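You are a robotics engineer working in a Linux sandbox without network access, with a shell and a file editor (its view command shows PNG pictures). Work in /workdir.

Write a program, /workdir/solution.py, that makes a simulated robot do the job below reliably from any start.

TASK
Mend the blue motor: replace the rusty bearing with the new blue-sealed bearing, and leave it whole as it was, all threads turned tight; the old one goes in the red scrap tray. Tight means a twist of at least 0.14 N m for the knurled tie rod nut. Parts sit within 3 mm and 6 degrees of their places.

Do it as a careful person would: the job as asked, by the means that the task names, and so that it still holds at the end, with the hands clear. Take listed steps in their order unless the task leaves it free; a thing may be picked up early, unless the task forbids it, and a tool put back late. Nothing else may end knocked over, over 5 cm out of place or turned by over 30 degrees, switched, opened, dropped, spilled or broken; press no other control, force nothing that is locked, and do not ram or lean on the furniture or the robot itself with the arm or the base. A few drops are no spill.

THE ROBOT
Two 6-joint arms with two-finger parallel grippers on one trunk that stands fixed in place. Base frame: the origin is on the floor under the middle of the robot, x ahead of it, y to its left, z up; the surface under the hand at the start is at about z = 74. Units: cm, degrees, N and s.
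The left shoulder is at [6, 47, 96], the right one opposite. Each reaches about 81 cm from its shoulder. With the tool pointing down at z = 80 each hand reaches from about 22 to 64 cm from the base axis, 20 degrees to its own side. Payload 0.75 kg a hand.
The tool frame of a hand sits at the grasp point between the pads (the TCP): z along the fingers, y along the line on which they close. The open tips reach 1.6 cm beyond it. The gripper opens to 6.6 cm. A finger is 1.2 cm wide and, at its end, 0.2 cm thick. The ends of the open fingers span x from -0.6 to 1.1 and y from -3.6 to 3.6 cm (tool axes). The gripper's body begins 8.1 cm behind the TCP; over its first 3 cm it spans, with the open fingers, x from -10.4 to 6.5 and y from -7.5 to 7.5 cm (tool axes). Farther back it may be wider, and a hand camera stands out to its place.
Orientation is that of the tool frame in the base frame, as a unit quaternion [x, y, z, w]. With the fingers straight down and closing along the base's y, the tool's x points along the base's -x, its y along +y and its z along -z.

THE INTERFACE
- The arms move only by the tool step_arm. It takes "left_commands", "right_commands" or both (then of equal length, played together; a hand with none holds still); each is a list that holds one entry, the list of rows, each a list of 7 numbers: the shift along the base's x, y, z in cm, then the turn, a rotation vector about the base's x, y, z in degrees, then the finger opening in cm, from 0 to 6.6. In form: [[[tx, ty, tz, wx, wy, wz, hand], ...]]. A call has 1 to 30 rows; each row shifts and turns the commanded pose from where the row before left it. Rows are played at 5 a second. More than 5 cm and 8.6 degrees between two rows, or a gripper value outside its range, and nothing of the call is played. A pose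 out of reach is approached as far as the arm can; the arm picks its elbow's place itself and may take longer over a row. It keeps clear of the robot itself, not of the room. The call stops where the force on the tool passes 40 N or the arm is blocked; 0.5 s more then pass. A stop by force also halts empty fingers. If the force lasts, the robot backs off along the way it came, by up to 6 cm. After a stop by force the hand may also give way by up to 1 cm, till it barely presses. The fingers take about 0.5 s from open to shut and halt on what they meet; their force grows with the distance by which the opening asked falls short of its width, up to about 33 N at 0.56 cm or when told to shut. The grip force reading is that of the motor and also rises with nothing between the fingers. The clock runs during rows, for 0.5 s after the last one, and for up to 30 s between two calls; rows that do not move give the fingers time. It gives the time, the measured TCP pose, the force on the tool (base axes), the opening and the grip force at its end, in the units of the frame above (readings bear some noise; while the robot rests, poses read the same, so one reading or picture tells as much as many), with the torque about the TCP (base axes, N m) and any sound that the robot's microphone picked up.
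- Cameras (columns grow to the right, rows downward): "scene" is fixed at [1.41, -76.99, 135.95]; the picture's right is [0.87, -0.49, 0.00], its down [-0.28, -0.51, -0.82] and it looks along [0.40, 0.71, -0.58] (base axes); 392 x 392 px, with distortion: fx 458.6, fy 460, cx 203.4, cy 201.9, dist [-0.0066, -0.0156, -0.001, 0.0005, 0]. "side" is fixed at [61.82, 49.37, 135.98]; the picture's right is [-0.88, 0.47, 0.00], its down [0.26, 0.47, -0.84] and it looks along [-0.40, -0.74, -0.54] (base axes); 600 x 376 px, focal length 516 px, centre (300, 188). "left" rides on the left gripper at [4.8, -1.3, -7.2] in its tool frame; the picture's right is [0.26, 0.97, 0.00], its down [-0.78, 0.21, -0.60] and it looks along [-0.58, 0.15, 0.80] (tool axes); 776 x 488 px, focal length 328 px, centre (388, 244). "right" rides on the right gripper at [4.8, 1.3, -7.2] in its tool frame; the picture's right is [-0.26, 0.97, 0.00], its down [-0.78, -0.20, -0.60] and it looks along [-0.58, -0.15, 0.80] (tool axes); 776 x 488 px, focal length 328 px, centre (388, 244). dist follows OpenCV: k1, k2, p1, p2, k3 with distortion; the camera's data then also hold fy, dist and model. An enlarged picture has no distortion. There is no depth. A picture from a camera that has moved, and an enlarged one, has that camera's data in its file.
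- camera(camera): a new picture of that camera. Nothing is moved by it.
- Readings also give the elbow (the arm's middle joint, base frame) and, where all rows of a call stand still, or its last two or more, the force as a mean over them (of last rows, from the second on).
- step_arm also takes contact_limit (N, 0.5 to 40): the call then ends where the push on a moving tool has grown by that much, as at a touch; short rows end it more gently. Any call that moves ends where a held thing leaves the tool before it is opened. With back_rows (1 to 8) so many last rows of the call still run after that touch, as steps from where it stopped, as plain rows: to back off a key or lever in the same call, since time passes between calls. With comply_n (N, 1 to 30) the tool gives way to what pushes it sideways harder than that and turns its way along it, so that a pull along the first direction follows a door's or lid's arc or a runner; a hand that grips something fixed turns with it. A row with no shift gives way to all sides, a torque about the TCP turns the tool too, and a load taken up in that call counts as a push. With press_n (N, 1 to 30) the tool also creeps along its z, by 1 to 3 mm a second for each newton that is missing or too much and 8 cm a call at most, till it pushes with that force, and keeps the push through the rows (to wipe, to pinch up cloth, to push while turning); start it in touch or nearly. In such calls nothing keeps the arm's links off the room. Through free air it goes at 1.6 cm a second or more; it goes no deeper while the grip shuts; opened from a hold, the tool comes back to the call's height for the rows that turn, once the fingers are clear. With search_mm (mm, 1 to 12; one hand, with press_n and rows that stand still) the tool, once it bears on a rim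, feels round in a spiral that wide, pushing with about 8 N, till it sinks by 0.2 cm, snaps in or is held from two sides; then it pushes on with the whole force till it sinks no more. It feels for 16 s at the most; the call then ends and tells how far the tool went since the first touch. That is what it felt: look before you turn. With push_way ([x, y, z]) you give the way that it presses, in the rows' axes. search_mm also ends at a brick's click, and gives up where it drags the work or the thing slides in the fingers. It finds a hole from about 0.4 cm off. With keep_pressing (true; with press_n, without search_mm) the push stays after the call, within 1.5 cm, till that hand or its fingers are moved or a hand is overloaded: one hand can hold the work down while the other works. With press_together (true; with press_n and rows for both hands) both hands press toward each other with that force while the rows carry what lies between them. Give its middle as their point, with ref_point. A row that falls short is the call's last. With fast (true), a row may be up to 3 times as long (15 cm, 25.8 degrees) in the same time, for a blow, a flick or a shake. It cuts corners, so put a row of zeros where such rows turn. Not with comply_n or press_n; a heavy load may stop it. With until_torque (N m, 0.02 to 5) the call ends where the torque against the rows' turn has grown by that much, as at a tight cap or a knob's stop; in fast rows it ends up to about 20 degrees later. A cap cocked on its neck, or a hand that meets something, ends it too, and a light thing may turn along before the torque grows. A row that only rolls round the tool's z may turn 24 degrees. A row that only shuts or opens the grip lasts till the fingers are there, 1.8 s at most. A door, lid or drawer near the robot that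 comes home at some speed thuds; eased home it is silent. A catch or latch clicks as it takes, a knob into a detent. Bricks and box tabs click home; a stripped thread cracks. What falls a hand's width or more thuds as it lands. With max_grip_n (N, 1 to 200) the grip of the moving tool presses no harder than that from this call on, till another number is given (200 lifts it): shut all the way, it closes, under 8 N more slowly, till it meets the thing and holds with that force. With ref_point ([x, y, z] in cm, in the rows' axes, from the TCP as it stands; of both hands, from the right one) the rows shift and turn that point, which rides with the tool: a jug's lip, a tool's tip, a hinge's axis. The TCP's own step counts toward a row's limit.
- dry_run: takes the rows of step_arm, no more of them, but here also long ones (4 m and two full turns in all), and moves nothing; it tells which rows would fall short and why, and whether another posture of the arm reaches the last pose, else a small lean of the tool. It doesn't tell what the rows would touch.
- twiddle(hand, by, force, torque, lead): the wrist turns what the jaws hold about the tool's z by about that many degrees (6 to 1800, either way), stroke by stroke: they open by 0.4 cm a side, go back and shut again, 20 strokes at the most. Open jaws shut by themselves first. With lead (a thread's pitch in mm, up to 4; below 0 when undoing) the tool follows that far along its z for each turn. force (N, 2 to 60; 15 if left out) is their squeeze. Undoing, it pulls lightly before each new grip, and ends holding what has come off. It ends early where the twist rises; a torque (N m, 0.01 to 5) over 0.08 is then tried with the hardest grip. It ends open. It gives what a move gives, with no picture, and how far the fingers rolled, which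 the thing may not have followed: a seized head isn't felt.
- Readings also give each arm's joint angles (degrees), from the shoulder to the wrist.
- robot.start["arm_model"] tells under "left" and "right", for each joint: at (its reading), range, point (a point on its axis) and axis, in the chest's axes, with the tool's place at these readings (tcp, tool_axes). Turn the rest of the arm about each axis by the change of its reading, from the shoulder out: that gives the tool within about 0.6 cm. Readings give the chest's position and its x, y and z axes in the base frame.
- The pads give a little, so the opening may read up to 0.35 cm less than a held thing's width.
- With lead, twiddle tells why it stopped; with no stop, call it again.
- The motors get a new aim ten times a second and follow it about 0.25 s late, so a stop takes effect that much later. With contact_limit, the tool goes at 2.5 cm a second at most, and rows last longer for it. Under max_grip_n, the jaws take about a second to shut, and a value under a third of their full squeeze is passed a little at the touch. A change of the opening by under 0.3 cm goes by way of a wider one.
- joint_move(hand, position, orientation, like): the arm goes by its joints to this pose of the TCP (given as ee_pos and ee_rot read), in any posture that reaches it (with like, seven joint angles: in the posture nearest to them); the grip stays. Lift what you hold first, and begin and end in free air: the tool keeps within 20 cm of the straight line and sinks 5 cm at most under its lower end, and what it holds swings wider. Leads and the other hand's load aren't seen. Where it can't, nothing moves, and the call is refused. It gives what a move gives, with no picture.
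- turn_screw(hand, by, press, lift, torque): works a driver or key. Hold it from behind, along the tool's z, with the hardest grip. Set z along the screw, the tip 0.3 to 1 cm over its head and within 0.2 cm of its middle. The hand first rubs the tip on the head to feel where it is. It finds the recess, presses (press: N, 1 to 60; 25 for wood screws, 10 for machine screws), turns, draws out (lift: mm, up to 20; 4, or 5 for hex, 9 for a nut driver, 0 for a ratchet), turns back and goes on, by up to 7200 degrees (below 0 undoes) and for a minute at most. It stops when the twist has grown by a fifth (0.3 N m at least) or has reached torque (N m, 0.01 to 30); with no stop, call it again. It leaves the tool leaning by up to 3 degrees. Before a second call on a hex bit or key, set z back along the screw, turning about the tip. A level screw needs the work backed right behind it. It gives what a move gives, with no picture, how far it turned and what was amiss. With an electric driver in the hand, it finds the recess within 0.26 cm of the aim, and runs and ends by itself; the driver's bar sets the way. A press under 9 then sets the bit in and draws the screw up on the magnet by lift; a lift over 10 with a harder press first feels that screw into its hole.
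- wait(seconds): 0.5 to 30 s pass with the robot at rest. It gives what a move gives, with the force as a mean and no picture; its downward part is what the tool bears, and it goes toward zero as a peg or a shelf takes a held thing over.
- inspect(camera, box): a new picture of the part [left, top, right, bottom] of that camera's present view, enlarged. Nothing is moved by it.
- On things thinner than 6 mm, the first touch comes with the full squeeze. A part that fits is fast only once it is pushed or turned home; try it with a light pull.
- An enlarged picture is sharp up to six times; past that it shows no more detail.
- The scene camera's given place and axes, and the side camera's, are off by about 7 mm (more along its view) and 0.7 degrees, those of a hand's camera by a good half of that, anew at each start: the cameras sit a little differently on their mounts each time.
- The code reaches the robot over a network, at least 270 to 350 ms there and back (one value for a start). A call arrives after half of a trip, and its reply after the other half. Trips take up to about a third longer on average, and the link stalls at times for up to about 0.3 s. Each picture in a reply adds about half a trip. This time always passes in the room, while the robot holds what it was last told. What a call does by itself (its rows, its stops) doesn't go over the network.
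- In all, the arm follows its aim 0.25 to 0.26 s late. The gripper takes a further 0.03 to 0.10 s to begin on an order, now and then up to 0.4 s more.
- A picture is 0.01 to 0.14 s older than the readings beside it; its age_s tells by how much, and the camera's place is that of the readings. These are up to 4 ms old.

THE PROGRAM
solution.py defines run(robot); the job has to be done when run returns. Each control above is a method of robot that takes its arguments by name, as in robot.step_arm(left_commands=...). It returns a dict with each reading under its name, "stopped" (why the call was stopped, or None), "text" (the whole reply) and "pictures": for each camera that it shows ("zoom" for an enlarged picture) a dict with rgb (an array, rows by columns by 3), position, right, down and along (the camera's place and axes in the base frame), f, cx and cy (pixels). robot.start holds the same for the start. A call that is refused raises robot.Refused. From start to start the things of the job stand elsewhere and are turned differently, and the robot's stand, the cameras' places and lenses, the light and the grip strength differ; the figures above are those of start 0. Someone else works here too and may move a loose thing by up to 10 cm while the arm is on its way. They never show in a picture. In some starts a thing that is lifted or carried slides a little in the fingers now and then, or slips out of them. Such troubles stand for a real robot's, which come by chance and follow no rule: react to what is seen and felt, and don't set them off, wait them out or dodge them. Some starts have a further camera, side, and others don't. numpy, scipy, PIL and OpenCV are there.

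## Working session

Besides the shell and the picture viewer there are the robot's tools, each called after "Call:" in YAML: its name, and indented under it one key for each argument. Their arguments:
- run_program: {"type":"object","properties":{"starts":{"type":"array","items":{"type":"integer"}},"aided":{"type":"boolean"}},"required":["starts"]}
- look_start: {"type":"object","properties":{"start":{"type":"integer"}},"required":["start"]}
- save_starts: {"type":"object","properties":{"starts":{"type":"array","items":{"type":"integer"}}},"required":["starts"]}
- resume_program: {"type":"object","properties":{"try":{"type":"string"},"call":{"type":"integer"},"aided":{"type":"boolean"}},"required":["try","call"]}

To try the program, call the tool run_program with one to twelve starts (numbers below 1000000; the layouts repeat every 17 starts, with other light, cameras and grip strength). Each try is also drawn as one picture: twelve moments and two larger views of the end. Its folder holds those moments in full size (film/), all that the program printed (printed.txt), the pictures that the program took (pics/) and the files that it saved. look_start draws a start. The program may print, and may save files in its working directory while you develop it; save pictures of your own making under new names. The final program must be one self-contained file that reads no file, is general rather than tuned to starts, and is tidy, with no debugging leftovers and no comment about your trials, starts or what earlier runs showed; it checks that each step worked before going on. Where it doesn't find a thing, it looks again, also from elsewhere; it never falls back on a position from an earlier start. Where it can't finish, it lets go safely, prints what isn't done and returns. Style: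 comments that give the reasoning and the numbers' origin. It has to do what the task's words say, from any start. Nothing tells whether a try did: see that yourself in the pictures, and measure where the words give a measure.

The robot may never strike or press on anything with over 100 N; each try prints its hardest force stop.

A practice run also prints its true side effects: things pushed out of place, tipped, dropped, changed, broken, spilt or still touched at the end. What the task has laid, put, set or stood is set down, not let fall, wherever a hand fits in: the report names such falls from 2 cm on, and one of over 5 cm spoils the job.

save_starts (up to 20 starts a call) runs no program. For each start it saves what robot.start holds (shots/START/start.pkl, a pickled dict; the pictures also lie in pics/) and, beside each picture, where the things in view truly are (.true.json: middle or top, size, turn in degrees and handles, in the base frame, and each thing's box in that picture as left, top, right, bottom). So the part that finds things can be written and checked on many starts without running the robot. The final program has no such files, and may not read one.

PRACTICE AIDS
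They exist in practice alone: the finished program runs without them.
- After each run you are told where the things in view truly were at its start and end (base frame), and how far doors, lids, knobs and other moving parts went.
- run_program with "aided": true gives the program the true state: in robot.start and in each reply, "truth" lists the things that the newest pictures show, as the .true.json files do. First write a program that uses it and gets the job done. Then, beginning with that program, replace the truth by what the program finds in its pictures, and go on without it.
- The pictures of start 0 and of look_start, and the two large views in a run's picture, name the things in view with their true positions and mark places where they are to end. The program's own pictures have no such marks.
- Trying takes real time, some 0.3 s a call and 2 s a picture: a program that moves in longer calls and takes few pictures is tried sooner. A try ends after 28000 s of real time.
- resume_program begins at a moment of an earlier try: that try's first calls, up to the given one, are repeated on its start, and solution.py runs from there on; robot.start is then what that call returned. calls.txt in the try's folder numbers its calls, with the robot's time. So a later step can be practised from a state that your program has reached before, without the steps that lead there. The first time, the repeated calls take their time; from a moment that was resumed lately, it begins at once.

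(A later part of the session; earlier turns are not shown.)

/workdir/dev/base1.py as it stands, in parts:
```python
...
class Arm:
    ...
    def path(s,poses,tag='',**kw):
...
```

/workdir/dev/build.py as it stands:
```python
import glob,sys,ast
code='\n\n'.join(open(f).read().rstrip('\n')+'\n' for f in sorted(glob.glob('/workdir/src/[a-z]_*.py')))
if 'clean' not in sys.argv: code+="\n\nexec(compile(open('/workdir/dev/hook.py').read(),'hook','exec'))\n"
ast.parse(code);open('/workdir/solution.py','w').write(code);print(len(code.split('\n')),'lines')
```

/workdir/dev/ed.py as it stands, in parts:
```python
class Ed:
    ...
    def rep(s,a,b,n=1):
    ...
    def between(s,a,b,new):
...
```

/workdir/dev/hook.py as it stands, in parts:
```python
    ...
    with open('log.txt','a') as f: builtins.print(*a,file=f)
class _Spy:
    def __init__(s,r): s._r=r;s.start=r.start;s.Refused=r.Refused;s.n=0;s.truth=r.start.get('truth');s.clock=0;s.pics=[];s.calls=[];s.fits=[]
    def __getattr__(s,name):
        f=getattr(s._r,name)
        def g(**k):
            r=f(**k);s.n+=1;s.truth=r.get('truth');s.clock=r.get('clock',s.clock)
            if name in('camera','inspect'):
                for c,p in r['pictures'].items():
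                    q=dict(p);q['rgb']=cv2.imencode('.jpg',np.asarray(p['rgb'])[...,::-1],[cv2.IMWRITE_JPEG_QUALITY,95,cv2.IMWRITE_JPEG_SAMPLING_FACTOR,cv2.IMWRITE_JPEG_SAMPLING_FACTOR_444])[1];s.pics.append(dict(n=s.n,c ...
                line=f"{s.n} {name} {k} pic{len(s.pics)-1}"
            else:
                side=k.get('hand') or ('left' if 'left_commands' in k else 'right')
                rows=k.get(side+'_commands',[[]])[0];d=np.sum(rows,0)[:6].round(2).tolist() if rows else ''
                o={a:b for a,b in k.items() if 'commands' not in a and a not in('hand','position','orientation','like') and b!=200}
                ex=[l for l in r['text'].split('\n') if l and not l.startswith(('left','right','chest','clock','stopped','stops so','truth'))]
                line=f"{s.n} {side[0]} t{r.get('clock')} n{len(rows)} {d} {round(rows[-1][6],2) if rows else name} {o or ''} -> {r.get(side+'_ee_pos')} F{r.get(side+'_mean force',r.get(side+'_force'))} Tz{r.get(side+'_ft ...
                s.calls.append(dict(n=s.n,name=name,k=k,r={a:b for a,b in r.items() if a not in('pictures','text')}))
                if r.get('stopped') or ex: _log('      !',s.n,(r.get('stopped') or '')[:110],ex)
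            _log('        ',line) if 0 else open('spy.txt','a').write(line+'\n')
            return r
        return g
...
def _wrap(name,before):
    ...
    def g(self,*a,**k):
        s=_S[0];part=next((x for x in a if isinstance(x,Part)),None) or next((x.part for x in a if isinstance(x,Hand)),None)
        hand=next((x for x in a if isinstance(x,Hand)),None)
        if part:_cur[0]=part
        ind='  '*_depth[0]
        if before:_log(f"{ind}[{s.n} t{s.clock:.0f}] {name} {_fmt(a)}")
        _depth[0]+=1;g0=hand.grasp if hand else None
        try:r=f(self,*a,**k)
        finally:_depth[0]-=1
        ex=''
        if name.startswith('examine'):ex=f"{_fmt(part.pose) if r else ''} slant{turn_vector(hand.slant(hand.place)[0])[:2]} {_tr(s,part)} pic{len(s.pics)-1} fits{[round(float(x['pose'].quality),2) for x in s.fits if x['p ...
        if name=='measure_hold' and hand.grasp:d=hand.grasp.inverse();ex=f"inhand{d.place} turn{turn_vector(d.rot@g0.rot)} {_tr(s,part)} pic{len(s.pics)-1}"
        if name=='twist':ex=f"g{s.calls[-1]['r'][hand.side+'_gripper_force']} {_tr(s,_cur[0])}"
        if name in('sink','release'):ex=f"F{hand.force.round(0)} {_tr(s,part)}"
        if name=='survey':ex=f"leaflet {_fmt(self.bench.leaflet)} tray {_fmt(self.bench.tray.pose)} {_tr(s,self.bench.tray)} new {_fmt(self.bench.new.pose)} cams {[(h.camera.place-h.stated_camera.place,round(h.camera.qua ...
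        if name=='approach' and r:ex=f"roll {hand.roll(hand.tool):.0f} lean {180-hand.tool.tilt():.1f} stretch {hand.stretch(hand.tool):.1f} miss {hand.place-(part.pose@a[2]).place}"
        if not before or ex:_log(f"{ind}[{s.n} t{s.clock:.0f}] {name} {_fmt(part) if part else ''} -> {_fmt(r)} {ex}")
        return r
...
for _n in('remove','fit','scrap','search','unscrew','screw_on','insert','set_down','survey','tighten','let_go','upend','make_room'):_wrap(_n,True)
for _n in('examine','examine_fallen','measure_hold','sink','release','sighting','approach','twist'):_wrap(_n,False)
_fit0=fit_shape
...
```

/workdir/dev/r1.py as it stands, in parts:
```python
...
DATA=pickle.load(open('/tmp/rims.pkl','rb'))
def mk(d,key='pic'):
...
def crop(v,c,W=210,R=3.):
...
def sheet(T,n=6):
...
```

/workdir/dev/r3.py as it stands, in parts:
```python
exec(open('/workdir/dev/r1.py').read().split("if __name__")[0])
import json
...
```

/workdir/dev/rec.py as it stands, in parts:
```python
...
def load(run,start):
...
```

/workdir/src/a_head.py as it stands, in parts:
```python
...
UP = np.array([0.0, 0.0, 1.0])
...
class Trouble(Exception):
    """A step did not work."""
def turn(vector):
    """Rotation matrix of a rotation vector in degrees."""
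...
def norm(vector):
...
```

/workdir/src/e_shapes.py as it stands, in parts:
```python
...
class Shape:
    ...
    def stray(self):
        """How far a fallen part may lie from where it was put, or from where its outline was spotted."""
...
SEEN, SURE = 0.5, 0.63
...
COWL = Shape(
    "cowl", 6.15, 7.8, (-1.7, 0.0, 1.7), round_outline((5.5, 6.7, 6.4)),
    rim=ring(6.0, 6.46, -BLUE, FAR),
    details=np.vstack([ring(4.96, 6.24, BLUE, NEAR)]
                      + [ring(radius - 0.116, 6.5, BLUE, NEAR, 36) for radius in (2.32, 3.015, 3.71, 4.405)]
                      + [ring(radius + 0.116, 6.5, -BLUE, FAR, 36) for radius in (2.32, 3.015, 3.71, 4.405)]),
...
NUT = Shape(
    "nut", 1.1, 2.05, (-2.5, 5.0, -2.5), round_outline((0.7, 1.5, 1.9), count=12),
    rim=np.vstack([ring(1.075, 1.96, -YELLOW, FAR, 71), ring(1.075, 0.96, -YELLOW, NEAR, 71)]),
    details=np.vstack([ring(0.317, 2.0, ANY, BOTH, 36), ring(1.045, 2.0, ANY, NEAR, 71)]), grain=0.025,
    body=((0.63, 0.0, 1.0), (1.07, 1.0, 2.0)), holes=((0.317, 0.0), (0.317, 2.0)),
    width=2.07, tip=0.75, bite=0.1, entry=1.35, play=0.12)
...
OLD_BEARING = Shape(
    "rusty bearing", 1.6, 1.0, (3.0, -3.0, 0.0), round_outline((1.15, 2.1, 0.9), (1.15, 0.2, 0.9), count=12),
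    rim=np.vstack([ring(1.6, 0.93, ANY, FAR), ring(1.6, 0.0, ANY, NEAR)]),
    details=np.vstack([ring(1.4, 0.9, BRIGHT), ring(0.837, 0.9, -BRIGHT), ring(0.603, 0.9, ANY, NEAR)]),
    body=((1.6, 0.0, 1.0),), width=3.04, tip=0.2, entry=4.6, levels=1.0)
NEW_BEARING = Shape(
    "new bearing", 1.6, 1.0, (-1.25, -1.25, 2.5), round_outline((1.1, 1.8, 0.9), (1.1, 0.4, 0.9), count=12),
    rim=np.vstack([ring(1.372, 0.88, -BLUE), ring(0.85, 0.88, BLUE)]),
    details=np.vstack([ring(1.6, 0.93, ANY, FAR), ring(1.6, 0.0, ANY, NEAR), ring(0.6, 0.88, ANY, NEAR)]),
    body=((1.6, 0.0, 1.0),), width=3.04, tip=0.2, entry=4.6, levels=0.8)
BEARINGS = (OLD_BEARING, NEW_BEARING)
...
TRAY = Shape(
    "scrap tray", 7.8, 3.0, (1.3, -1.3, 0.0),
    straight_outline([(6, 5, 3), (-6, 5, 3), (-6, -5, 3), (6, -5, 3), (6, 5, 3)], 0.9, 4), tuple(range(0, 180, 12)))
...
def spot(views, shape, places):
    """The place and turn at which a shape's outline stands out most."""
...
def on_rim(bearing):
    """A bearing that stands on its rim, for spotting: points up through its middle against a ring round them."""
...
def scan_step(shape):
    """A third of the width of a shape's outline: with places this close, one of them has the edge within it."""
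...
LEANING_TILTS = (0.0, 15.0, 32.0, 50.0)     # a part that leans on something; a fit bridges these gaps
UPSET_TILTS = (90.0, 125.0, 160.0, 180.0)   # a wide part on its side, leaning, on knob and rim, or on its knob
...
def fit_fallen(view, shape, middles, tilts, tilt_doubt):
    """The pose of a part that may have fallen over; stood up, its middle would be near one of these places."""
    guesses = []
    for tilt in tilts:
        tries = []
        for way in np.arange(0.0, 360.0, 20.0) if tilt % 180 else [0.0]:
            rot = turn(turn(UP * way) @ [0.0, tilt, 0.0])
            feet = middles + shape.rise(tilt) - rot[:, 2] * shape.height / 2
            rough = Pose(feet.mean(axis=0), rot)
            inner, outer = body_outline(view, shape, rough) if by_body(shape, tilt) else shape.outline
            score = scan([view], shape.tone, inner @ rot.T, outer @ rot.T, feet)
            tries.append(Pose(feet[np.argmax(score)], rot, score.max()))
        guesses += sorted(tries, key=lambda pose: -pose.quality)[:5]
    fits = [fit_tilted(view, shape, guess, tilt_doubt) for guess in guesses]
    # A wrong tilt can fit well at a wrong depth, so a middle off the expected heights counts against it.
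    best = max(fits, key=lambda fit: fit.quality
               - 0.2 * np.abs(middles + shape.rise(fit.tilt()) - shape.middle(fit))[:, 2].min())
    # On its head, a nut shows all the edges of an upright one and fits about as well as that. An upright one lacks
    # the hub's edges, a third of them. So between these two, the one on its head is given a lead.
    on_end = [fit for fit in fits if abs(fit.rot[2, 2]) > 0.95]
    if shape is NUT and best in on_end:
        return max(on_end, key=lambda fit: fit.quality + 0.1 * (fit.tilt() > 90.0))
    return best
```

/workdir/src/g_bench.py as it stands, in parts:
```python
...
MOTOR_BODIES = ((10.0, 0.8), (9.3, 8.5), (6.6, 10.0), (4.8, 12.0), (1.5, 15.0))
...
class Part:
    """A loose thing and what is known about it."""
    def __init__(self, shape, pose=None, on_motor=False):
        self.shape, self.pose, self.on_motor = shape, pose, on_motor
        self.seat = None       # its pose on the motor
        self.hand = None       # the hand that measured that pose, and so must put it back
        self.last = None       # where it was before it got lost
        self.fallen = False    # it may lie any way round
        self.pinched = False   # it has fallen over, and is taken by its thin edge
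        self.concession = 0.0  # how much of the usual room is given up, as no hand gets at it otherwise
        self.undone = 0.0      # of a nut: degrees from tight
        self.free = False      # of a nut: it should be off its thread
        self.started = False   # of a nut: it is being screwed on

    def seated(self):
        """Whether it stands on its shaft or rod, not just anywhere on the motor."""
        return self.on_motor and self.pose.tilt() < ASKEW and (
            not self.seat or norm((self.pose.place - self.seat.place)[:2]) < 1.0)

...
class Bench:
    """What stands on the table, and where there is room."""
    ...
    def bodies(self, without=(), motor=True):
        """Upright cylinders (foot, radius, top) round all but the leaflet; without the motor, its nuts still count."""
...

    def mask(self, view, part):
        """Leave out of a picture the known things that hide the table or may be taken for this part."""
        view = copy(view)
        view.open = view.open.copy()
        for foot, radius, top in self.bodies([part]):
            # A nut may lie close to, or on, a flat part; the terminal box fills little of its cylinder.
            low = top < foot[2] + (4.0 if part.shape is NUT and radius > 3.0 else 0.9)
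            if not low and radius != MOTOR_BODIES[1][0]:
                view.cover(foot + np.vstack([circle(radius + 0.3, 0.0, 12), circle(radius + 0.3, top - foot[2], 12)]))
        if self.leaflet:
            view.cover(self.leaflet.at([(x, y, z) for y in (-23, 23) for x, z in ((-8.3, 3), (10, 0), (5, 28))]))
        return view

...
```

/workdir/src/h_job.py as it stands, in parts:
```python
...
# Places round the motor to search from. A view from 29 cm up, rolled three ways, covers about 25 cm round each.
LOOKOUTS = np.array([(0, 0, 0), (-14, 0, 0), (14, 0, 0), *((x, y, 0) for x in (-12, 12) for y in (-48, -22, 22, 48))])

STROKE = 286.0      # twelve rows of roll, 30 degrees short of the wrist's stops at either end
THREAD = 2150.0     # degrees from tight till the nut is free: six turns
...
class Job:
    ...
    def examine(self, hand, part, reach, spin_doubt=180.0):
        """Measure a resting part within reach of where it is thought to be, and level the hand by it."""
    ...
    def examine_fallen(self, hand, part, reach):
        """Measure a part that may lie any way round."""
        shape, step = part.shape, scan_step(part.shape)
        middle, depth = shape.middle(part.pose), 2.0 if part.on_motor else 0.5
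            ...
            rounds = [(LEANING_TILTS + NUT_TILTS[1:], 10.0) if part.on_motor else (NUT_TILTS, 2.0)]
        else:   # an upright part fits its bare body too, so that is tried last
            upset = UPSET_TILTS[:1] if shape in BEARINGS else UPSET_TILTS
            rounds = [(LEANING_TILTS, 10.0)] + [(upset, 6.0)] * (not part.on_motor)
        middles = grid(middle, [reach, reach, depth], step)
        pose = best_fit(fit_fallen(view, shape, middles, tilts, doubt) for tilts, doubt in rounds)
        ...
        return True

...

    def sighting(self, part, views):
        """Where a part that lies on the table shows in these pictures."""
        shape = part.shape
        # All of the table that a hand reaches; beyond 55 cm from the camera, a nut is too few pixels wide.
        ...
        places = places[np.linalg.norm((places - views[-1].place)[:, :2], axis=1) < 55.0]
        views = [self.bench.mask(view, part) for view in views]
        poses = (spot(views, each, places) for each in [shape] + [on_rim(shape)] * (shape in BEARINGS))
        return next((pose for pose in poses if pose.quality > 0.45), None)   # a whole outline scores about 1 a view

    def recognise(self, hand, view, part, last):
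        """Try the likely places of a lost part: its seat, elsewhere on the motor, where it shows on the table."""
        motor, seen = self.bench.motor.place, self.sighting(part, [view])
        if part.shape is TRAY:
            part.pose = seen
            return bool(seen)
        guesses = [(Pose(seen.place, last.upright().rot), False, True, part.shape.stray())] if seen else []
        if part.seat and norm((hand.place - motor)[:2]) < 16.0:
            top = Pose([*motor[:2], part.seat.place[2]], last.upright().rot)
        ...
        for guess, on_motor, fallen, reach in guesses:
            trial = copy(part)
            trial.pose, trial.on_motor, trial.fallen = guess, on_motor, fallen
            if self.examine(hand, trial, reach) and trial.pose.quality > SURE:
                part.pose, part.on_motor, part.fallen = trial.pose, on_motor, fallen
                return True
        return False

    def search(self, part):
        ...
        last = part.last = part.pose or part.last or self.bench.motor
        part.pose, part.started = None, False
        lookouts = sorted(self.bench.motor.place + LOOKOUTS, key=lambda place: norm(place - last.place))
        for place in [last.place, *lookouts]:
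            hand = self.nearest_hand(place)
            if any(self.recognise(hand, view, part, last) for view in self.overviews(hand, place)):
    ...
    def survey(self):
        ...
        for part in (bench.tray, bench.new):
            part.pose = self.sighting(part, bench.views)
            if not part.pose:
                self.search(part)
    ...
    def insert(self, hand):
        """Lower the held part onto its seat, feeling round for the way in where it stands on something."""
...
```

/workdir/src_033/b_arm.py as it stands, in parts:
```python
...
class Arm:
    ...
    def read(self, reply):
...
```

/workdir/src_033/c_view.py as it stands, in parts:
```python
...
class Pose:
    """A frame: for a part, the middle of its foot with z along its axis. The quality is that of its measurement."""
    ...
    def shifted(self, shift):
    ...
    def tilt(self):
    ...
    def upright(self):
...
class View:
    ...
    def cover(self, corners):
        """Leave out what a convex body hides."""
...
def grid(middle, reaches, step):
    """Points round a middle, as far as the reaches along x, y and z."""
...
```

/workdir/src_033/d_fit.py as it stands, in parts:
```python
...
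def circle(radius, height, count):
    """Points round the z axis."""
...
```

```bash
cd /workdir && cat src/b_arm.py src/f_hand.py
```

```text
# ==================== The arms

JOINTS = [0, 1, 3, 4, 5, 6]   # the third of the seven readings is no joint of this arm
STRAIGHTEST_ELBOW = 6.0       # its range ends at 2; nearer to that, a small shift of the tool needs a wide swing

# How the soft joints trail their aims, one value a joint from the shoulder out, fitted to the difference between
# commanded and read poses. A joint's lever is how far the tool rises, in m, for each radian of it.
SAG = np.array([0.0, 2.4, 1.3, 0.0, 4.0, 0.0])                        # degrees for each m of lever
FRICTION = np.array([0.14, 0.10, 0.38, 0.12, 0.10, 0.15])             # degrees, against the way of the move
FRICTION_BY_LEVER = np.array([0.0, 1.45, 0.0, 0.0, 0.0, 0.0])         # the shoulder's friction grows with its load
GIVE = np.degrees(1.0 / np.array([65.0, 400.0, 300.0, 15.0, 55.0, 15.0]))   # from the stiffness in N m a radian
WORTH_MOVING = np.array([0.05, 0.06, 0.08, 0.15, 0.12, 0.25])         # a smaller step moves the tool by under 1 mm
LEARNING = np.array([0.3, 0.6, 0.6, 0.3, 0.3, 0.2])                   # share of a miss added to the next lead


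class Chain:
    """Kinematics of one arm, from the robot's own arm model."""

    def __init__(self, start, side):
        model = start["arm_model"][side]
        chest = np.array(start["chest position"], float)
        self.home = np.array(model["at"], float)[JOINTS]
        self.points = np.array(model["point"], float)[JOINTS] + chest
        axes = np.array(model["axis"], float)[JOINTS]
        self.axes = axes / np.linalg.norm(axes, axis=1)[:, None]
        self.tcp = np.array(model["tcp"], float) + chest
        self.tool = Rotation.from_matrix(np.array(model["tool_axes"], float).T).as_matrix()
        self.shoulder = self.points[1]

    def forward(self, q):
        """Place, orientation and Jacobian (cm and degrees per degree) of the tool."""
        rot, shift, axes, points = np.eye(3), np.zeros(3), [], []
        for axis, point, angle in zip(self.axes, self.points, q - self.home):
            axes.append(rot @ axis)
            points.append(rot @ point + shift)
            step = turn(axis * angle)
            shift = shift + rot @ (point - step @ point)
            rot = rot @ step
        place, axes = rot @ self.tcp + shift, np.array(axes)
        levers = np.cross(axes, place - np.array(points)).T
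        return place, rot @ self.tool, np.vstack([np.radians(levers), axes.T])

    def inverse(self, place, rot, q):
        """The joint angles near q that give this pose; steps of at most 12 degrees keep to q's posture."""
        q = np.array(q, float)
        for _ in range(40):
            now, now_rot, jacobian = self.forward(q)
            miss = np.r_[place - now, turn_vector(rot @ now_rot.T)]
            if np.abs(miss).max() < 1e-3:
                break
            step = np.linalg.solve(jacobian.T @ jacobian + 1e-5 * np.eye(6), jacobian.T @ miss)
            q += step * min(1.0, 12.0 / np.abs(step).max())
            q[2] = max(q[2], STRAIGHTEST_ELBOW)
        return q


class Arm:
    """One arm: moves that make up for the sag and the friction of its joints."""

    def __init__(self, robot, side):
        self.robot, self.side = robot, side
        self.chain = Chain(robot.start, side)
        self.lag = {-1: np.zeros(6), 1: np.zeros(6)}   # what the joints trail beyond the model, going either way
        self.aim = None      # the robot's commanded pose, which its rows start from; None where it isn't known
        self.opening = 6.6   # as commanded; the reading is width
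        self.clicks = 0      # how often a catch was heard to take
        self.read(robot.start)

    def read(self, reply):
        def value(name):
            return np.array(reply[f"{self.side}_{name}"], float)
        self.place = value("ee_pos")
        self.rot = Rotation.from_quat(value("ee_rot")).as_matrix()
        self.joints = value("joint angles")
        self.q = self.chain.inverse(self.place, self.rot, self.joints[JOINTS])
        self.width = float(value("gripper_width"))
        self.force = value("mean force" if f"{self.side}_mean force" in reply else "force")
        self.torque = value("ft_torque")
        self.stopped = reply.get("stopped")
        if self.stopped or any(name.startswith(f"{self.side} hand out of reach") for name in reply):
            self.aim = None
        self.clicks += any(sound in str(reply.get("heard")) for sound in ("click", "snap"))

    def jump(self, place, rot, **options):
        """Go by the joints. This also sets the robot's commanded pose outright."""
        self.aim = (np.round(place, 2), rot)
        self.read(self.robot.joint_move(hand=self.side, position=self.aim[0].tolist(),
                                        orientation=Rotation.from_matrix(rot).as_quat().tolist(), **options))

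    def anchor(self):
        """After a stop the commanded pose isn't known: command the one that holds the arm where it is."""
        try:
            self.jump(*self.aim_for(self.q), like=self.joints.tolist())
        except self.robot.Refused:
            self.aim = None
        return self.aim or self.aim_for(self.q)

    def play(self, poses, **options):
        """Command these (place, orientation, opening) in turn. False if the robot stopped."""
        rows, aims = [], [self.aim or self.anchor()]
        for place, rot, opening in poses:
            shift, spin = place - aims[-1][0], turn_vector(rot @ aims[-1][1].T)
            pure_roll = norm(shift) < 0.01 and norm(np.cross(spin, rot[:, 2])) < 0.05
            # A row may be 5 cm and 8.6 degrees long, or 24 degrees of pure roll; a call has up to 30 rows.
            parts = int(max(1, np.ceil(norm(shift) / 4.8), np.ceil(norm(spin) / (23.95 if pure_roll else 8.4))))
            for left in range(parts, 0, -1):
                # The robot takes rows in hundredths; left unrounded, its commanded pose drifts off ours.
                old_place, old_rot = aims[-1]
                row = np.round(np.r_[place - old_place, turn_vector(rot @ old_rot.T)] / left, 2)
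                rows.append([*row.tolist(), round(opening, 2)])
                aims.append((old_place + row[:3], turn(row[3:]) @ old_rot))
        self.aim = aims[-1]
        for first in range(0, len(rows), 30):
            batch = rows[first:first + 30]
            self.read(self.robot.step_arm(**{f"{self.side}_commands": [batch]}, **options))
            self.opening = batch[-1][6]
            if self.stopped:
                return False
        return True

    def lead(self, q, way, push=None):
        """How far the joints' aims must lie beyond q to get there, moving that way, and to push with that force."""
        levers = np.degrees(self.chain.forward(q)[2][:3]) / 100.0
        friction = FRICTION + FRICTION_BY_LEVER * np.abs(levers[2])
        learnt = (self.lag[1] * (1 + way) + self.lag[-1] * (1 - way)) / 2
        lead = SAG * levers[2] + friction * way + learnt
        return lead if push is None else lead + GIVE * (levers.T @ push)

    def aim_for(self, q, way=np.zeros(6), push=None):
        """The pose to command for the joints to come to rest at q."""
        return self.chain.forward(q + self.lead(q, way, push))[:2]

    def glide(self, place, rot=None, pace=2.5, push=None, opening=None, rest=1, learn=False, **options):
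        """One straight move, of at most pace cm a row. It ends in short rows, so that no joint overshoots."""
        place = np.array(place, float)
        rot = self.rot if rot is None else rot
        opening = self.opening if opening is None else opening
        origin, origin_rot, origin_q = self.place, self.rot, self.q
        spin = turn_vector(rot @ origin_rot.T)
        count = int(max(1, np.ceil(norm(place - origin) / pace), np.ceil(norm(spin) / 7.5)))
        shares = np.cumsum([0.5] + [1.0] * (count - 1) + [0.3, 0.2] if count > 1 else [0.6, 0.4]) / count
        shares /= shares[-1]
        poses, q, passed, way = [], origin_q, origin_q, np.zeros(6)
        for share in shares:
            q = self.chain.inverse(origin + share * (place - origin), turn(share * spin) @ origin_rot, q)
            moving = np.abs(q - passed) > WORTH_MOVING
            way, passed = np.where(moving, np.sign(q - passed), way), np.where(moving, q, passed)
            poses.append((*self.aim_for(q, way, push), opening))
        done = self.play(poses + poses[-1:] * rest, **options)
        # The model leaves some tenths of a degree. A miss of over 1 cm is no matter of friction and teaches nothing.
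        if done and learn and self.aim and norm(place - self.place) < 1.0:
            for sign in (-1, 1):
                self.lag[sign] = np.clip(self.lag[sign] + LEARNING * (q - self.q) * (way == sign), -0.6, 0.6)
        return done

    def move(self, place, rot, within=None, **options):
        """A move through free air, corrected until the tool lies within so many cm of the place."""
        far_off = 0
        for _ in range(5 if within else 1):
            if not self.glide(place, rot, learn=bool(within), **options):
                raise Trouble(f"the {self.side} arm was stopped: {self.stopped}")
            miss = norm((self.place - place) * [1.0, 1.0, 0.6])   # the height matters least for a grasp
            if not within or miss < within and norm(turn_vector(rot @ self.rot.T)) < 0.8:
                return
            if miss > 1.0:   # the robot has cut the move short, to keep clear of itself, or the arm leans on something
                self.aim, far_off = None, far_off + 1
            if far_off > 1:
                raise Trouble(f"the {self.side} arm stays {miss:.1f} cm off its aim")

    def grip(self, opening, rows=3, roll=0.0, pace=23.9, push=None, squeeze=200.0):
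        """Open or shut the fingers where the hand stands, over so many rows (they take 0.5 s), then roll."""
        pose = self.aim_for(self.q, push=push)
        self.spin(roll, pace, pose, [(*pose, self.opening)] + [(*pose, opening)] * rows, max_grip_n=squeeze)

    def spin(self, roll, pace=23.9, pose=None, before=(), **options):
        """Roll anticlockwise (seen from above) about the commanded tool axis, so that only the last joint moves."""
        place, rot = pose or self.aim or self.anchor()
        opening, count = before[-1][2] if before else self.opening, int(np.ceil(abs(roll) / pace))
        poses = [(place, turn(-rot[:, 2] * roll * k / count) @ rot, opening) for k in range(1, count + 1)]
        if not self.play([*before, *poses], **options):
            raise Trouble(f"the {self.side} arm was stopped: {self.stopped}")
# ==================== The hands

WRIST, ARM_LENGTH = 19.97, 60.59   # TCP to wrist, and shoulder to wrist with the arm stretched, from the arm model
# Shoulder to wrist: 1 cm over the folded arm's length; with room left for corrections; just short of stretched.
LEAST_REACH, EASY_REACH, FULL_REACH = 27.5, 58.8, 60.2
PAD = np.array([0.33, 0.0, 1.1])   # the middle of the pads in the tool frame, measured with the fingers' outline
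# Points on the gripper's body, on its camera and on the wrist behind them.
BODY = np.array([(x, y, -8.1) for x in np.linspace(-10.4, 6.5, 6) for y in np.linspace(-7.5, 7.5, 6)]
                + [(x, y, -6.3) for x in (3.5, 6.5) for y in (-3.5, 0.0, 3.5)]
                + [(x, y, z) for x in (-8.0, 0.0, 6.0) for y in (-6.0, 0.0, 6.0) for z in (-13.0, -19.0)])


def finger_points(opening):
    """Points on the outside of the fingers, in the tool frame; they widen as in finger_edges."""
    return np.array([(x, side * (opening / 2 + 0.25 + 0.415 * back), 1.6 - back) for side in (-1, 1)
                     for back in (0.0, 1.5, 3.0, 5.0, 7.0) for x in (-0.2 - 0.34 * back, 0.9 + 0.21 * back)])


class Hand(Arm):
    """An arm with its camera. Its poses are levelled: the slant of its readings is taken out."""

    def __init__(self, robot, side):
        super().__init__(robot, side)
        # (place, slant, doubt). Till a part has been measured, the tool may lean 2 to 6 degrees from its reading.
        self.levellings = [(self.place, np.zeros(3), 4.0)]
        self.first_picture = robot.start["pictures"][side]
        self.stated_camera = self.tool.inverse() @ camera_pose(self.first_picture)
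        self.camera = find_camera(self.first_picture, self.stated_camera, self.width)
        self.resting = False
        self.part = self.grasp = None   # what it holds, and the tool's pose in that part's frame

    @property
    def tool(self):
        return Pose(self.place, self.slant(self.place)[0] @ self.rot)

    def slant(self, place):
        """The turn from the read tool to the true one at a place, and its doubt, from the nearest levellings."""
        # The slant comes from the joints, so it turns with the arm, and it changes by about a degree in 15 cm.
        places, slants, doubts = map(np.array, zip(*self.levellings))
        doubts = np.hypot(doubts, np.linalg.norm(places - place, axis=1) / 15.0)
        return turn(turn(UP * self.azimuth(place)) @ np.average(slants, 0, doubts ** -4)), doubts.min()

    def holds(self, part):
        """Whether the fingers are shut on this part."""
        least, most = part.widths()
        return self.opening == 0.0 and least < self.width < most

    def azimuth(self, place):
        """The direction in which the arm points to reach a place."""
        return heading(place - self.chain.shoulder)

    def distance(self, place):
        return norm((place - self.chain.shoulder)[:2])

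    def upright(self, place, roll=0.0):
        """The tool pointing down at a place; with no roll, its camera is on the shoulder's side."""
        return Pose(place, turn(UP * (self.azimuth(place) + roll)) @ DOWN)

    def roll(self, tool):
        """How far the wrist is rolled with the tool in this pose."""
        return self.wrist_angles(tool)[1]

    def stretch(self, tool):
        """The distance from shoulder to wrist with the tool in this pose."""
        return norm(tool.place - WRIST * self.slant(tool.place)[0].T @ tool.rot[:, 2] - self.chain.shoulder)

    def wrist_angles(self, tool):
        """How far the wrist bends down from the forearm, in the arm's plane, and how far it rolls."""
        wrist = tool.place - WRIST * tool.rot[:, 2] - self.chain.shoulder
        dip = np.arccos(min(1.0, norm(wrist) / ARM_LENGTH)) - np.arcsin(wrist[2] / norm(wrist))
        rot = (turn(UP * heading(wrist)) @ turn([0.0, np.degrees(dip), 0.0])).T @ tool.rot
        hinge = np.cross([1.0, 0.0, 0.0], rot[:, 2]) @ rot
        return heading([rot[0, 2], -rot[2, 2]]), heading([hinge[1], -hinge[0]])

    def go(self, tool, **options):
        """Move to a pose; at the end of its reach the tool leans outward about its tips as far as it must."""
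        self.resting = False
        tips = tool.at([0.0, 0.0, 1.6])
        lean = turn(turn(UP * self.azimuth(tips)) @ [0.0, -0.25, 0.0])
        for _ in range(160):   # up to 40 degrees
            if self.stretch(tool) <= FULL_REACH:
                break
            tool = Pose(tips + lean @ (tool.place - tips), lean @ tool.rot)
        else:
            raise Trouble(f"the {self.side} arm doesn't reach there")
        self.move(tool.place, self.slant(tool.place)[0].T @ tool.rot, **options)
        if self.part and not self.holds(self.part):
            raise Trouble(f"the {self.part.shape.name} has left the fingers")

    def view(self, points=None):
        """A new picture, enlarged round these points, without what the fingers hide."""
        camera = self.tool @ self.camera
        size = np.array(np.shape(self.first_picture["rgb"])[1::-1])
        share = 1.0
        if points is not None:
            pixels = View(self.first_picture, camera).project(points).clip(0.0, size)
            share = max(1 / 6, *(np.ptp(pixels, axis=0) / size))   # a picture is sharp up to six times enlarged
        if share > 0.9:
            picture = self.robot.camera(camera=self.side)["pictures"][self.side]
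        else:
            corner = np.clip((pixels.min(axis=0) + pixels.max(axis=0) - share * size) / 2, 0.0, (1 - share) * size)
            box = [int(v) for v in (*corner, *(corner + share * size))]
            picture = self.robot.inspect(camera=self.side, box=box)["pictures"]["zoom"]
        view = View(picture, camera)
        for side in (-1, 1):
            view.cover(self.tool.at(finger_corners(self.width, side)))
        return view

    def level(self, pose, doubt):
        """Learn the slant from how an upright part seems to lean. Gives the part's upright pose."""
        before = self.tool
        if doubt:
            slant = turn_vector(pose.levelling() @ before.rot @ self.rot.T)
            self.levellings.append((self.place, turn(-UP * self.azimuth(self.place)) @ slant, doubt))
        return (self.tool @ before.inverse() @ pose).upright()
```

```bash
cd /workdir && cp -r src src_036 && cat > /tmp/e.py <<'EOF'
import sys;sys.path.insert(0,'/workdir/dev')
from ed import Ed
with Ed('src/h_job.py') as e:
    e.rep('''        else:   # an upright part fits its bare body too, so that is tried last
            upset = UPSET_TILTS[:1] if shape in BEARINGS else UPSET_TILTS
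            rounds = [(LEANING_TILTS, 10.0)] + [(upset, 6.0)] * (not part.on_motor)
''','''        elif shape in BEARINGS:   # on the bare table it lies flat or stands on its rim
            rounds = [((0.0, 90.0), 3.0)] * (not part.on_motor) + [(LEANING_TILTS, 10.0)]
        else:   # an upright part fits its bare body too, so that is tried last
            rounds = [(LEANING_TILTS, 10.0)] + [(UPSET_TILTS, 6.0)] * (not part.on_motor)
''')
    e.rep('''        views = [self.bench.mask(view, part) for view in views]
        poses = (spot(views, each, places) for each in [shape] + [on_rim(shape)] * (shape in BEARINGS))
        return next((pose for pose in poses if pose.quality > 0.45), None)   # a whole outline scores about 1 a view
''','''        for looks in [shape] + [on_rim(shape)] * (shape in BEARINGS):
            pose = spot([self.bench.mask(view, part, looks is not shape) for view in views], looks, places)
            if pose.quality > 0.45:   # a whole outline scores about 1 a view
                return pose
        return None
''')
    e.rep('''            trial = copy(part)
            trial.pose, trial.on_motor, trial.fallen = guess, on_motor, fallen
            if self.examine(hand, trial, reach) and trial.pose.quality > SURE:
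                part.pose, part.on_motor, part.fallen = trial.pose, on_motor, fallen
''','''            supposed = copy(part)
            supposed.pose, supposed.on_motor, supposed.fallen = guess, on_motor, fallen
            if self.examine(hand, supposed, reach) and supposed.pose.quality > SURE:
                part.pose, part.on_motor, part.fallen = supposed.pose, on_motor, fallen
''')
    e.rep('''        part.pose, part.started = None, False
        lookouts = sorted(self.bench.motor.place + LOOKOUTS, key=lambda place: norm(place - last.place))
        for place in [last.place, *lookouts]:
''','''        part.pose, part.started, part.searches = None, False, part.searches + 1
        if part.searches > MOST_SEARCHES:
            raise Trouble(f"the {part.shape.name} keeps getting lost")
        lookouts = sorted(self.bench.motor.place + LOOKOUTS, key=lambda place: norm(place - last.place))
        for place in [last.place, *lookouts]:
''')
    e.rep('''for y in (-48, -22, 22, 48))])
''','''for y in (-48, -22, 22, 48))])
MOST_SEARCHES = 16   # a fall takes up to four; with many more, something else is being taken for the part
''')
with Ed('src/g_bench.py') as e:
    e.between('''        self.seat = None       # its''','''    def seated(self):''','''        self.seat = None        # its pose on the motor
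        self.hand = None        # the hand that measured that pose, and so must put it back
        self.last = None        # where it was before it got lost
        self.searches = 0       # how often it has been sought
        self.fallen = False     # it may lie any way round
        self.pinched = False    # it has fallen over, and is taken by its thin edge
        self.concession = 0.0   # how much of the usual room is given up, as no hand gets at it otherwise
        self.undone = 0.0       # of a nut: degrees from tight
        self.free = False       # of a nut: it should be off its thread
        self.started = False    # of a nut: it is being screwed on

''')
    e.rep('''    def mask(self, view, part):
        """Leave out of a picture the known things that hide the table or may be taken for this part."""
''','''    def mask(self, view, part, thorough):
        """Leave out of a picture the known things that hide the table or may be taken for this part."""
''')
    e.rep('''            # A nut may lie close to, or on, a flat part; the terminal box fills little of its cylinder.
            low = top < foot[2] + (4.0 if part.shape is NUT and radius > 3.0 else 0.9)
            if not low and radius != MOTOR_BODIES[1][0]:
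''','''            # A nut may lie close to, or on, a flat part. The terminal box fills little of its cylinder, so that is
            # only left out of a search for a mere patch of colour.
            low = top < foot[2] + (4.0 if part.shape is NUT and radius > 3.0 else 0.9)
            if not low and (thorough or radius != MOTOR_BODIES[1][0]):
''')
with Ed('src/e_shapes.py') as e:
    e.rep('''    # On its head, a nut shows all''','''    if shape in BEARINGS and best.tilt() > 82.0:   # on its rim it shows its face aslant, which blurs the fine edges
        best.quality += 0.1
    # On its head, a nut shows all''')
with Ed('dev/hook.py') as e:
    e.rep('''            r=f(**k);s.n+=1;''','''            if s.clock>_CAP[0]:raise KeyboardInterrupt('cap')
            r=f(**k);s.n+=1;''')
    e.rep('''class _Spy:''','''_CAP=[3000]
class _Spy:''')
EOF
python3 /tmp/e.py && grep -n "mask(" src/*.py dev/*.py | head; grep -n "class Pose" -A12 src/a_head.py src/c_view.py src/d_fit.py | head -30; cat dev/r1.py; cat dev/r3.py
```

```text
src/g_bench.py:96:    def mask(self, view, part, thorough):
src/h_job.py:282:            pose = spot([self.bench.mask(view, part, looks is not shape) for view in views], looks, places)
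dev/r3.py:15:    v=b.mask(v,b.new);P=grid(np.array([48.,0,74]),[30,85,0],scan_step(shape));P=P[np.linalg.norm((P-v.place)[:,:2],axis=1)<55]
src/c_view.py:3:class Pose:
src/c_view.py-4-    """A frame: for a part, the middle of its foot with z along its axis. The quality is that of its measurement."""
src/c_view.py-5-
src/c_view.py-6-    def __init__(self, place, rot=np.eye(3), quality=1.0):
src/c_view.py-7-        self.place, self.rot, self.quality = np.array(place, float), rot, quality
src/c_view.py-8-
src/c_view.py-9-    def at(self, points):
src/c_view.py-10-        return np.asarray(points, float) @ self.rot.T + self.place
src/c_view.py-11-
src/c_view.py-12-    def __matmul__(self, inner):
src/c_view.py-13-        return Pose(self.at(inner.place), self.rot @ inner.rot, inner.quality)
src/c_view.py-14-
src/c_view.py-15-    def inverse(self):
import pickle,sys,time
exec(open('/workdir/solution.py').read().split("exec(compile")[0])
np.set_printoptions(suppress=True,precision=2,linewidth=200)
DATA=pickle.load(open('/tmp/rims.pkl','rb'))
def mk(d,key='pic'):
    p=dict(d[key]);p['rgb']=cv2.imdecode(p['rgb'],1)[...,::-1];v=View(p,Pose(*d['cam']))
    for k in(-1,1):v.cover(Pose(*d['tool']).at(finger_corners(d['width'],k)))
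    return v
def vis(d):
    v=mk(d);c=np.array(d['t']['centre']);return v if v.shows(v.project(c+grid(0.,np.ones(3),1.)*1.6)).all() else None
def crop(v,c,W=210,R=3.):
    c0=v.project(c);r=R*v.f/((c-v.place)@v.axes[2]);S=W/(2*r)
    A=np.array([[S,0,W/2-S*(c0[0]-.5)],[0,S,W/2-S*(c0[1]-.5)]]);return cv2.warpAffine(np.clip(v.rgb[...,::-1]*1.3,0,255).astype(np.uint8),A,(W,W),flags=cv2.INTER_CUBIC),lambda px:(px-c0)*S+W/2
def sheet(T,n=6):
    T+=[T[0]*0]*(-len(T)%n);cv2.imwrite('/workdir/pics/o.png',np.vstack([np.hstack(T[k:k+n]) for k in range(0,len(T),n)]))
if __name__=='__main__':
    T=[];ok=[d for d in DATA if vis(d)];print(len(ok),len(DATA))
    for d in ok[::max(1,len(ok)//24)][:24]:
        im,_=crop(vis(d),np.array(d['t']['centre']));cv2.putText(im,'%d:%d %.0f'%(d['s'],d['i'],norm(d['cam'][0]-d['t']['centre'])),(3,14),0,.5,(0,255,255),1);T.append(im)
    sheet(T)
exec(open('/workdir/dev/r1.py').read().split("if __name__")[0])
import json
LAY=json.load(open('/workdir/dev/layouts.json'))
SH={'new bearing':NEW_BEARING,'rusty bearing':OLD_BEARING}
def face(shape):
    f=Pose([0,.5,1.6],turn([90,0,0]));return replace(shape,outline=tuple(f.at(p) for p in shape.outline),spins=tuple(range(0,360,30)))
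def face2(shape):
    f=Pose([0,.5,1.6],turn([90,0,0]));return replace(shape,outline=tuple(f.at(p) for p in round_outline((1.1,2.4,.9),count=12)),spins=tuple(range(0,360,30)))
rows=[];tt=np.zeros(3)
for d in DATA[::2]:
    if d['wide'] is None:continue
    v=mk(d,'wide');c=np.array(d['t']['centre']);shape=SH[d['name']];L=LAY[str(d['s']%17)]
    b=Bench();b.motor=Pose([*L[:2],74]);b.leaflet=Pose([*L[2:4],74],turn(UP*L[4]));b.tray.pose=Pose([*L[5:7],74],turn(UP*L[7]))
    if d['s']<17:b.parts.append(Part(COWL,b.motor.shifted(UP*9.6),True))
    v=b.mask(v,b.new);P=grid(np.array([48.,0,74]),[30,85,0],scan_step(shape));P=P[np.linalg.norm((P-v.place)[:,:2],axis=1)<55]
    near=np.linalg.norm((P-c)[:,:2],axis=1)<3.5;show=v.shows(v.project(c+grid(0.,np.ones(3),1.)*1.6)).all()
    a=np.radians(d['t']['yaw']+90);ray=(v.place-c)/norm(v.place-c);fa=np.degrees(np.arcsin(abs(ray@[np.cos(a),np.sin(a),0])))
    r=[]
    for k,s in enumerate((on_rim(shape),face(shape),face2(shape))):
        t=time.time();p=spot([v],s,P[near]) if near.any() else Pose(c,quality=0);q=spot([v],s,P[~near]);tt[k]+=time.time()-t
        r.append('%.2f/%.2f e%.1f'%(p.quality,q.quality,norm((p.place-c)[:2])))
    if show:rows.append((fa,'%d:%d d%.0f face%.0f '%(d['s'],d['i'],norm(v.place-c),fa)+' | '.join(r)))
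for r in sorted(rows):print(r[1])
print(tt)
```

```bash
cd /workdir && python3 dev/build.py && sed -e 's/b.mask(v,b.new)/b.mask(v,b.new,True)/' -e 's/enumerate((on_rim(shape),face(shape),face2(shape)))/enumerate((on_rim(shape),))/' dev/r3.py > dev/r4.py && timeout 300 python3 dev/r4.py | awk 'NR%2==0' | cut -c1-60 | paste - - | head -50; echo '_CAP[0]=900' >> dev/rim1.py
```

```text
1829 lines
3:23 d35 face3 0.14/0.42 e1.2	2:67 d35 face5 0.09/0.86 e1.0
2:48 d35 face7 0.18/0.85 e1.0	5:415 d35 face7 0.15/0.41 e1.5
1:294 d36 face8 0.41/0.35 e1.3	3:27 d35 face9 0.55/0.24 e0.7
2:17 d35 face10 0.45/0.97 e2.5	0:52 d37 face13 0.40/0.62 e1.3
0:1200 d36 face14 0.50/0.63 e1.1	0:12 d37 face15 0.50/0.62 e1.0
4:35 d42 face16 0.52/0.25 e1.5	4:24 d39 face26 0.66/0.57 e0.6
2:61 d45 face29 0.42/0.56 e3.3	5:21 d42 face31 0.77/0.14 e1.6
2:44 d51 face43 0.72/0.09 e0.9	
```

```bash
cd /workdir && cat > dev/r5.py <<'EOF'
exec(open('/workdir/dev/r1.py').read().split("if __name__")[0])
import json
LAY=json.load(open('/workdir/dev/layouts.json'))
SH={'new bearing':NEW_BEARING,'rusty bearing':OLD_BEARING}
T=[]
for d in DATA[::2]:
    if d['wide'] is None:continue
    v0=v=mk(d,'wide');c=np.array(d['t']['centre']);shape=SH[d['name']];L=LAY[str(d['s']%17)]
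    b=Bench();b.motor=Pose([*L[:2],74]);b.leaflet=Pose([*L[2:4],74],turn(UP*L[4]));b.tray.pose=Pose([*L[5:7],74],turn(UP*L[7]))
    if d['s']<17:b.parts.append(Part(COWL,b.motor.shifted(UP*9.6),True))
    v=b.mask(v,b.new,True);P=grid(np.array([48.,0,74]),[30,85,0],scan_step(shape));P=P[np.linalg.norm((P-v.place)[:,:2],axis=1)<55]
    near=np.linalg.norm((P-c)[:,:2],axis=1)<3.5
    q=spot([v],on_rim(shape),P[~near])
    if q.quality>.45 and len(T)<24:
        im,_=crop(v0,q.place+UP*1.6,R=9.);cv2.putText(im,'%s %d:%d %.2f d%.0f'%(d['name'][0],d['s'],d['i'],q.quality,norm(v.place-q.place)),(3,14),0,.5,(0,255,255),1);T.append(im)
sheet(T)
EOF
timeout 300 python3 dev/r5.py
```

```text
(no output)
```

View /workdir/pics/o.png

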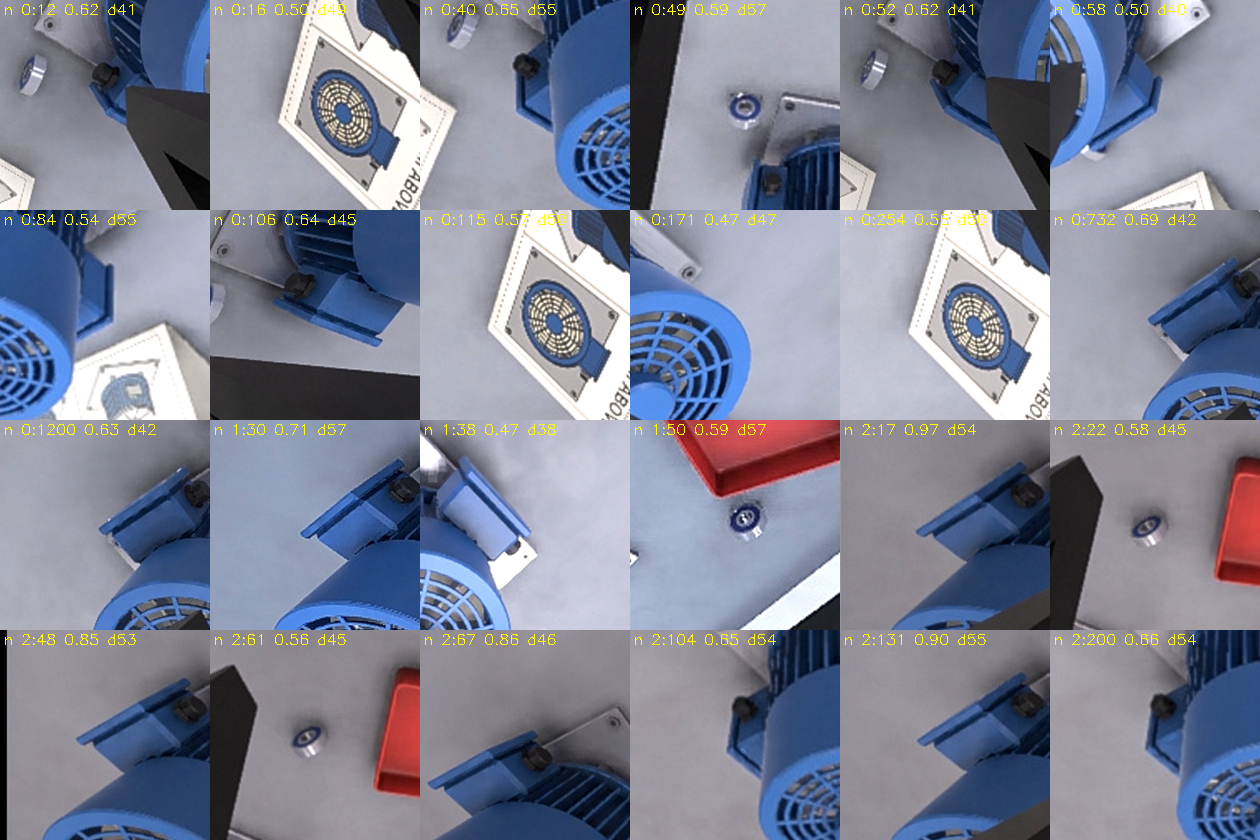

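```bash
cd /workdir && cat > /tmp/e.py <<'EOF'
import sys;sys.path.insert(0,'/workdir/dev')
from ed import Ed
with Ed('src/g_bench.py') as e:
    e.between('''    def mask(self, view, part, thorough):''','''        if self.leaflet:
            view.cover''','''    def mask(self, view, part, thorough):
        """Leave out of a picture the known things that hide the table or may be taken for this part.

        The terminal box fills little of its cylinder, so that is only left out when a mere patch of colour is
        sought. Then the margin also takes in the 2 cm by which a distant view may be off.
        """
        view, margin = copy(view), 2.0 if thorough else 0.3
        view.open = view.open.copy()
        for foot, radius, top in self.bodies([part]):
            low = top < foot[2] + (4.0 if part.shape is NUT and radius > 3.0 else 0.9)   # a nut may lie on a flat part
            if not low and (thorough or radius != MOTOR_BODIES[1][0]):
                view.cover(foot + np.vstack([circle(radius + margin, height, 12) for height in (0.0, top - foot[2])]))
''')
EOF
python3 /tmp/e.py && python3 dev/build.py && timeout 300 python3 dev/r4.py | cut -c1-60 | paste - - | head -50
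```

```text
1831 lines
3:35 d34 face2 0.09/0.55 e1.3	3:23 d35 face3 0.14/0.42 e1.2
5:415 d35 face7 0.15/0.15 e1.5	5:28 d35 face7 0.14/0.14 e1.1
3:40 d35 face9 0.50/0.22 e1.2	3:27 d35 face9 0.55/0.24 e0.7
5:49 d35 face14 0.46/0.16 e1.5	4:243 d41 face16 0.52/0.11 e1.5
4:35 d42 face16 0.52/0.10 e1.5	4:24 d39 face26 0.66/0.17 e0.6
155:125 d43 face30 1.06/0.68 e1.9	5:41 d43 face34 0.82/0.30 e0.6
[5.39 0.   0.  ]	
```

```bash
cd /workdir && cat > /tmp/e.py <<'EOF'
import sys;sys.path.insert(0,'/workdir/dev')
from ed import Ed
with Ed('src/h_job.py') as e:
    e.rep('''    def sighting(self, part, views):
        """Where a part that lies on the table shows in these pictures."""
''','''    def sightings(self, part, views):
        """Where a part that lies on the table seems to show in these pictures, the likeliest place first."""
''')
    e.between('''        for looks in [shape] + [on_rim''','''    def recognise(''','''        for looks, thorough in [(shape, False)] + [(on_rim(shape), True), (on_rim(shape), False)] * (shape in BEARINGS):
            pose = spot([self.bench.mask(view, part, thorough) for view in views], looks, places)
            if pose.quality > 0.45:   # a whole outline scores about 1 a view
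                yield pose

''')
    e.rep('''        motor, seen = self.bench.motor.place, self.sighting(part, [view])
        if part.shape is TRAY:
            part.pose = seen
            return bool(seen)
        guesses = [(Pose(seen.place, last.upright().rot), False, True, part.shape.stray())] if seen else []
''','''        motor, sightings = self.bench.motor.place, self.sightings(part, [view])
        if part.shape is TRAY:
            part.pose = next(sightings, None)
            return bool(part.pose)
        guesses = [(Pose(seen.place, last.upright().rot), False, True, part.shape.stray()) for seen in sightings]
''')
    e.rep('''            part.pose = self.sighting(part, bench.views)
''','''            part.pose = next(self.sightings(part, bench.views), None)
''')
with Ed('dev/hook.py') as e:
    e.rep("'sighting','approach'","'approach'")
EOF
python3 /tmp/e.py && python3 dev/build.py && awk 'length>120' src/*.py; cat dev/mode.txt
```

```text
1830 lines
rim1
```

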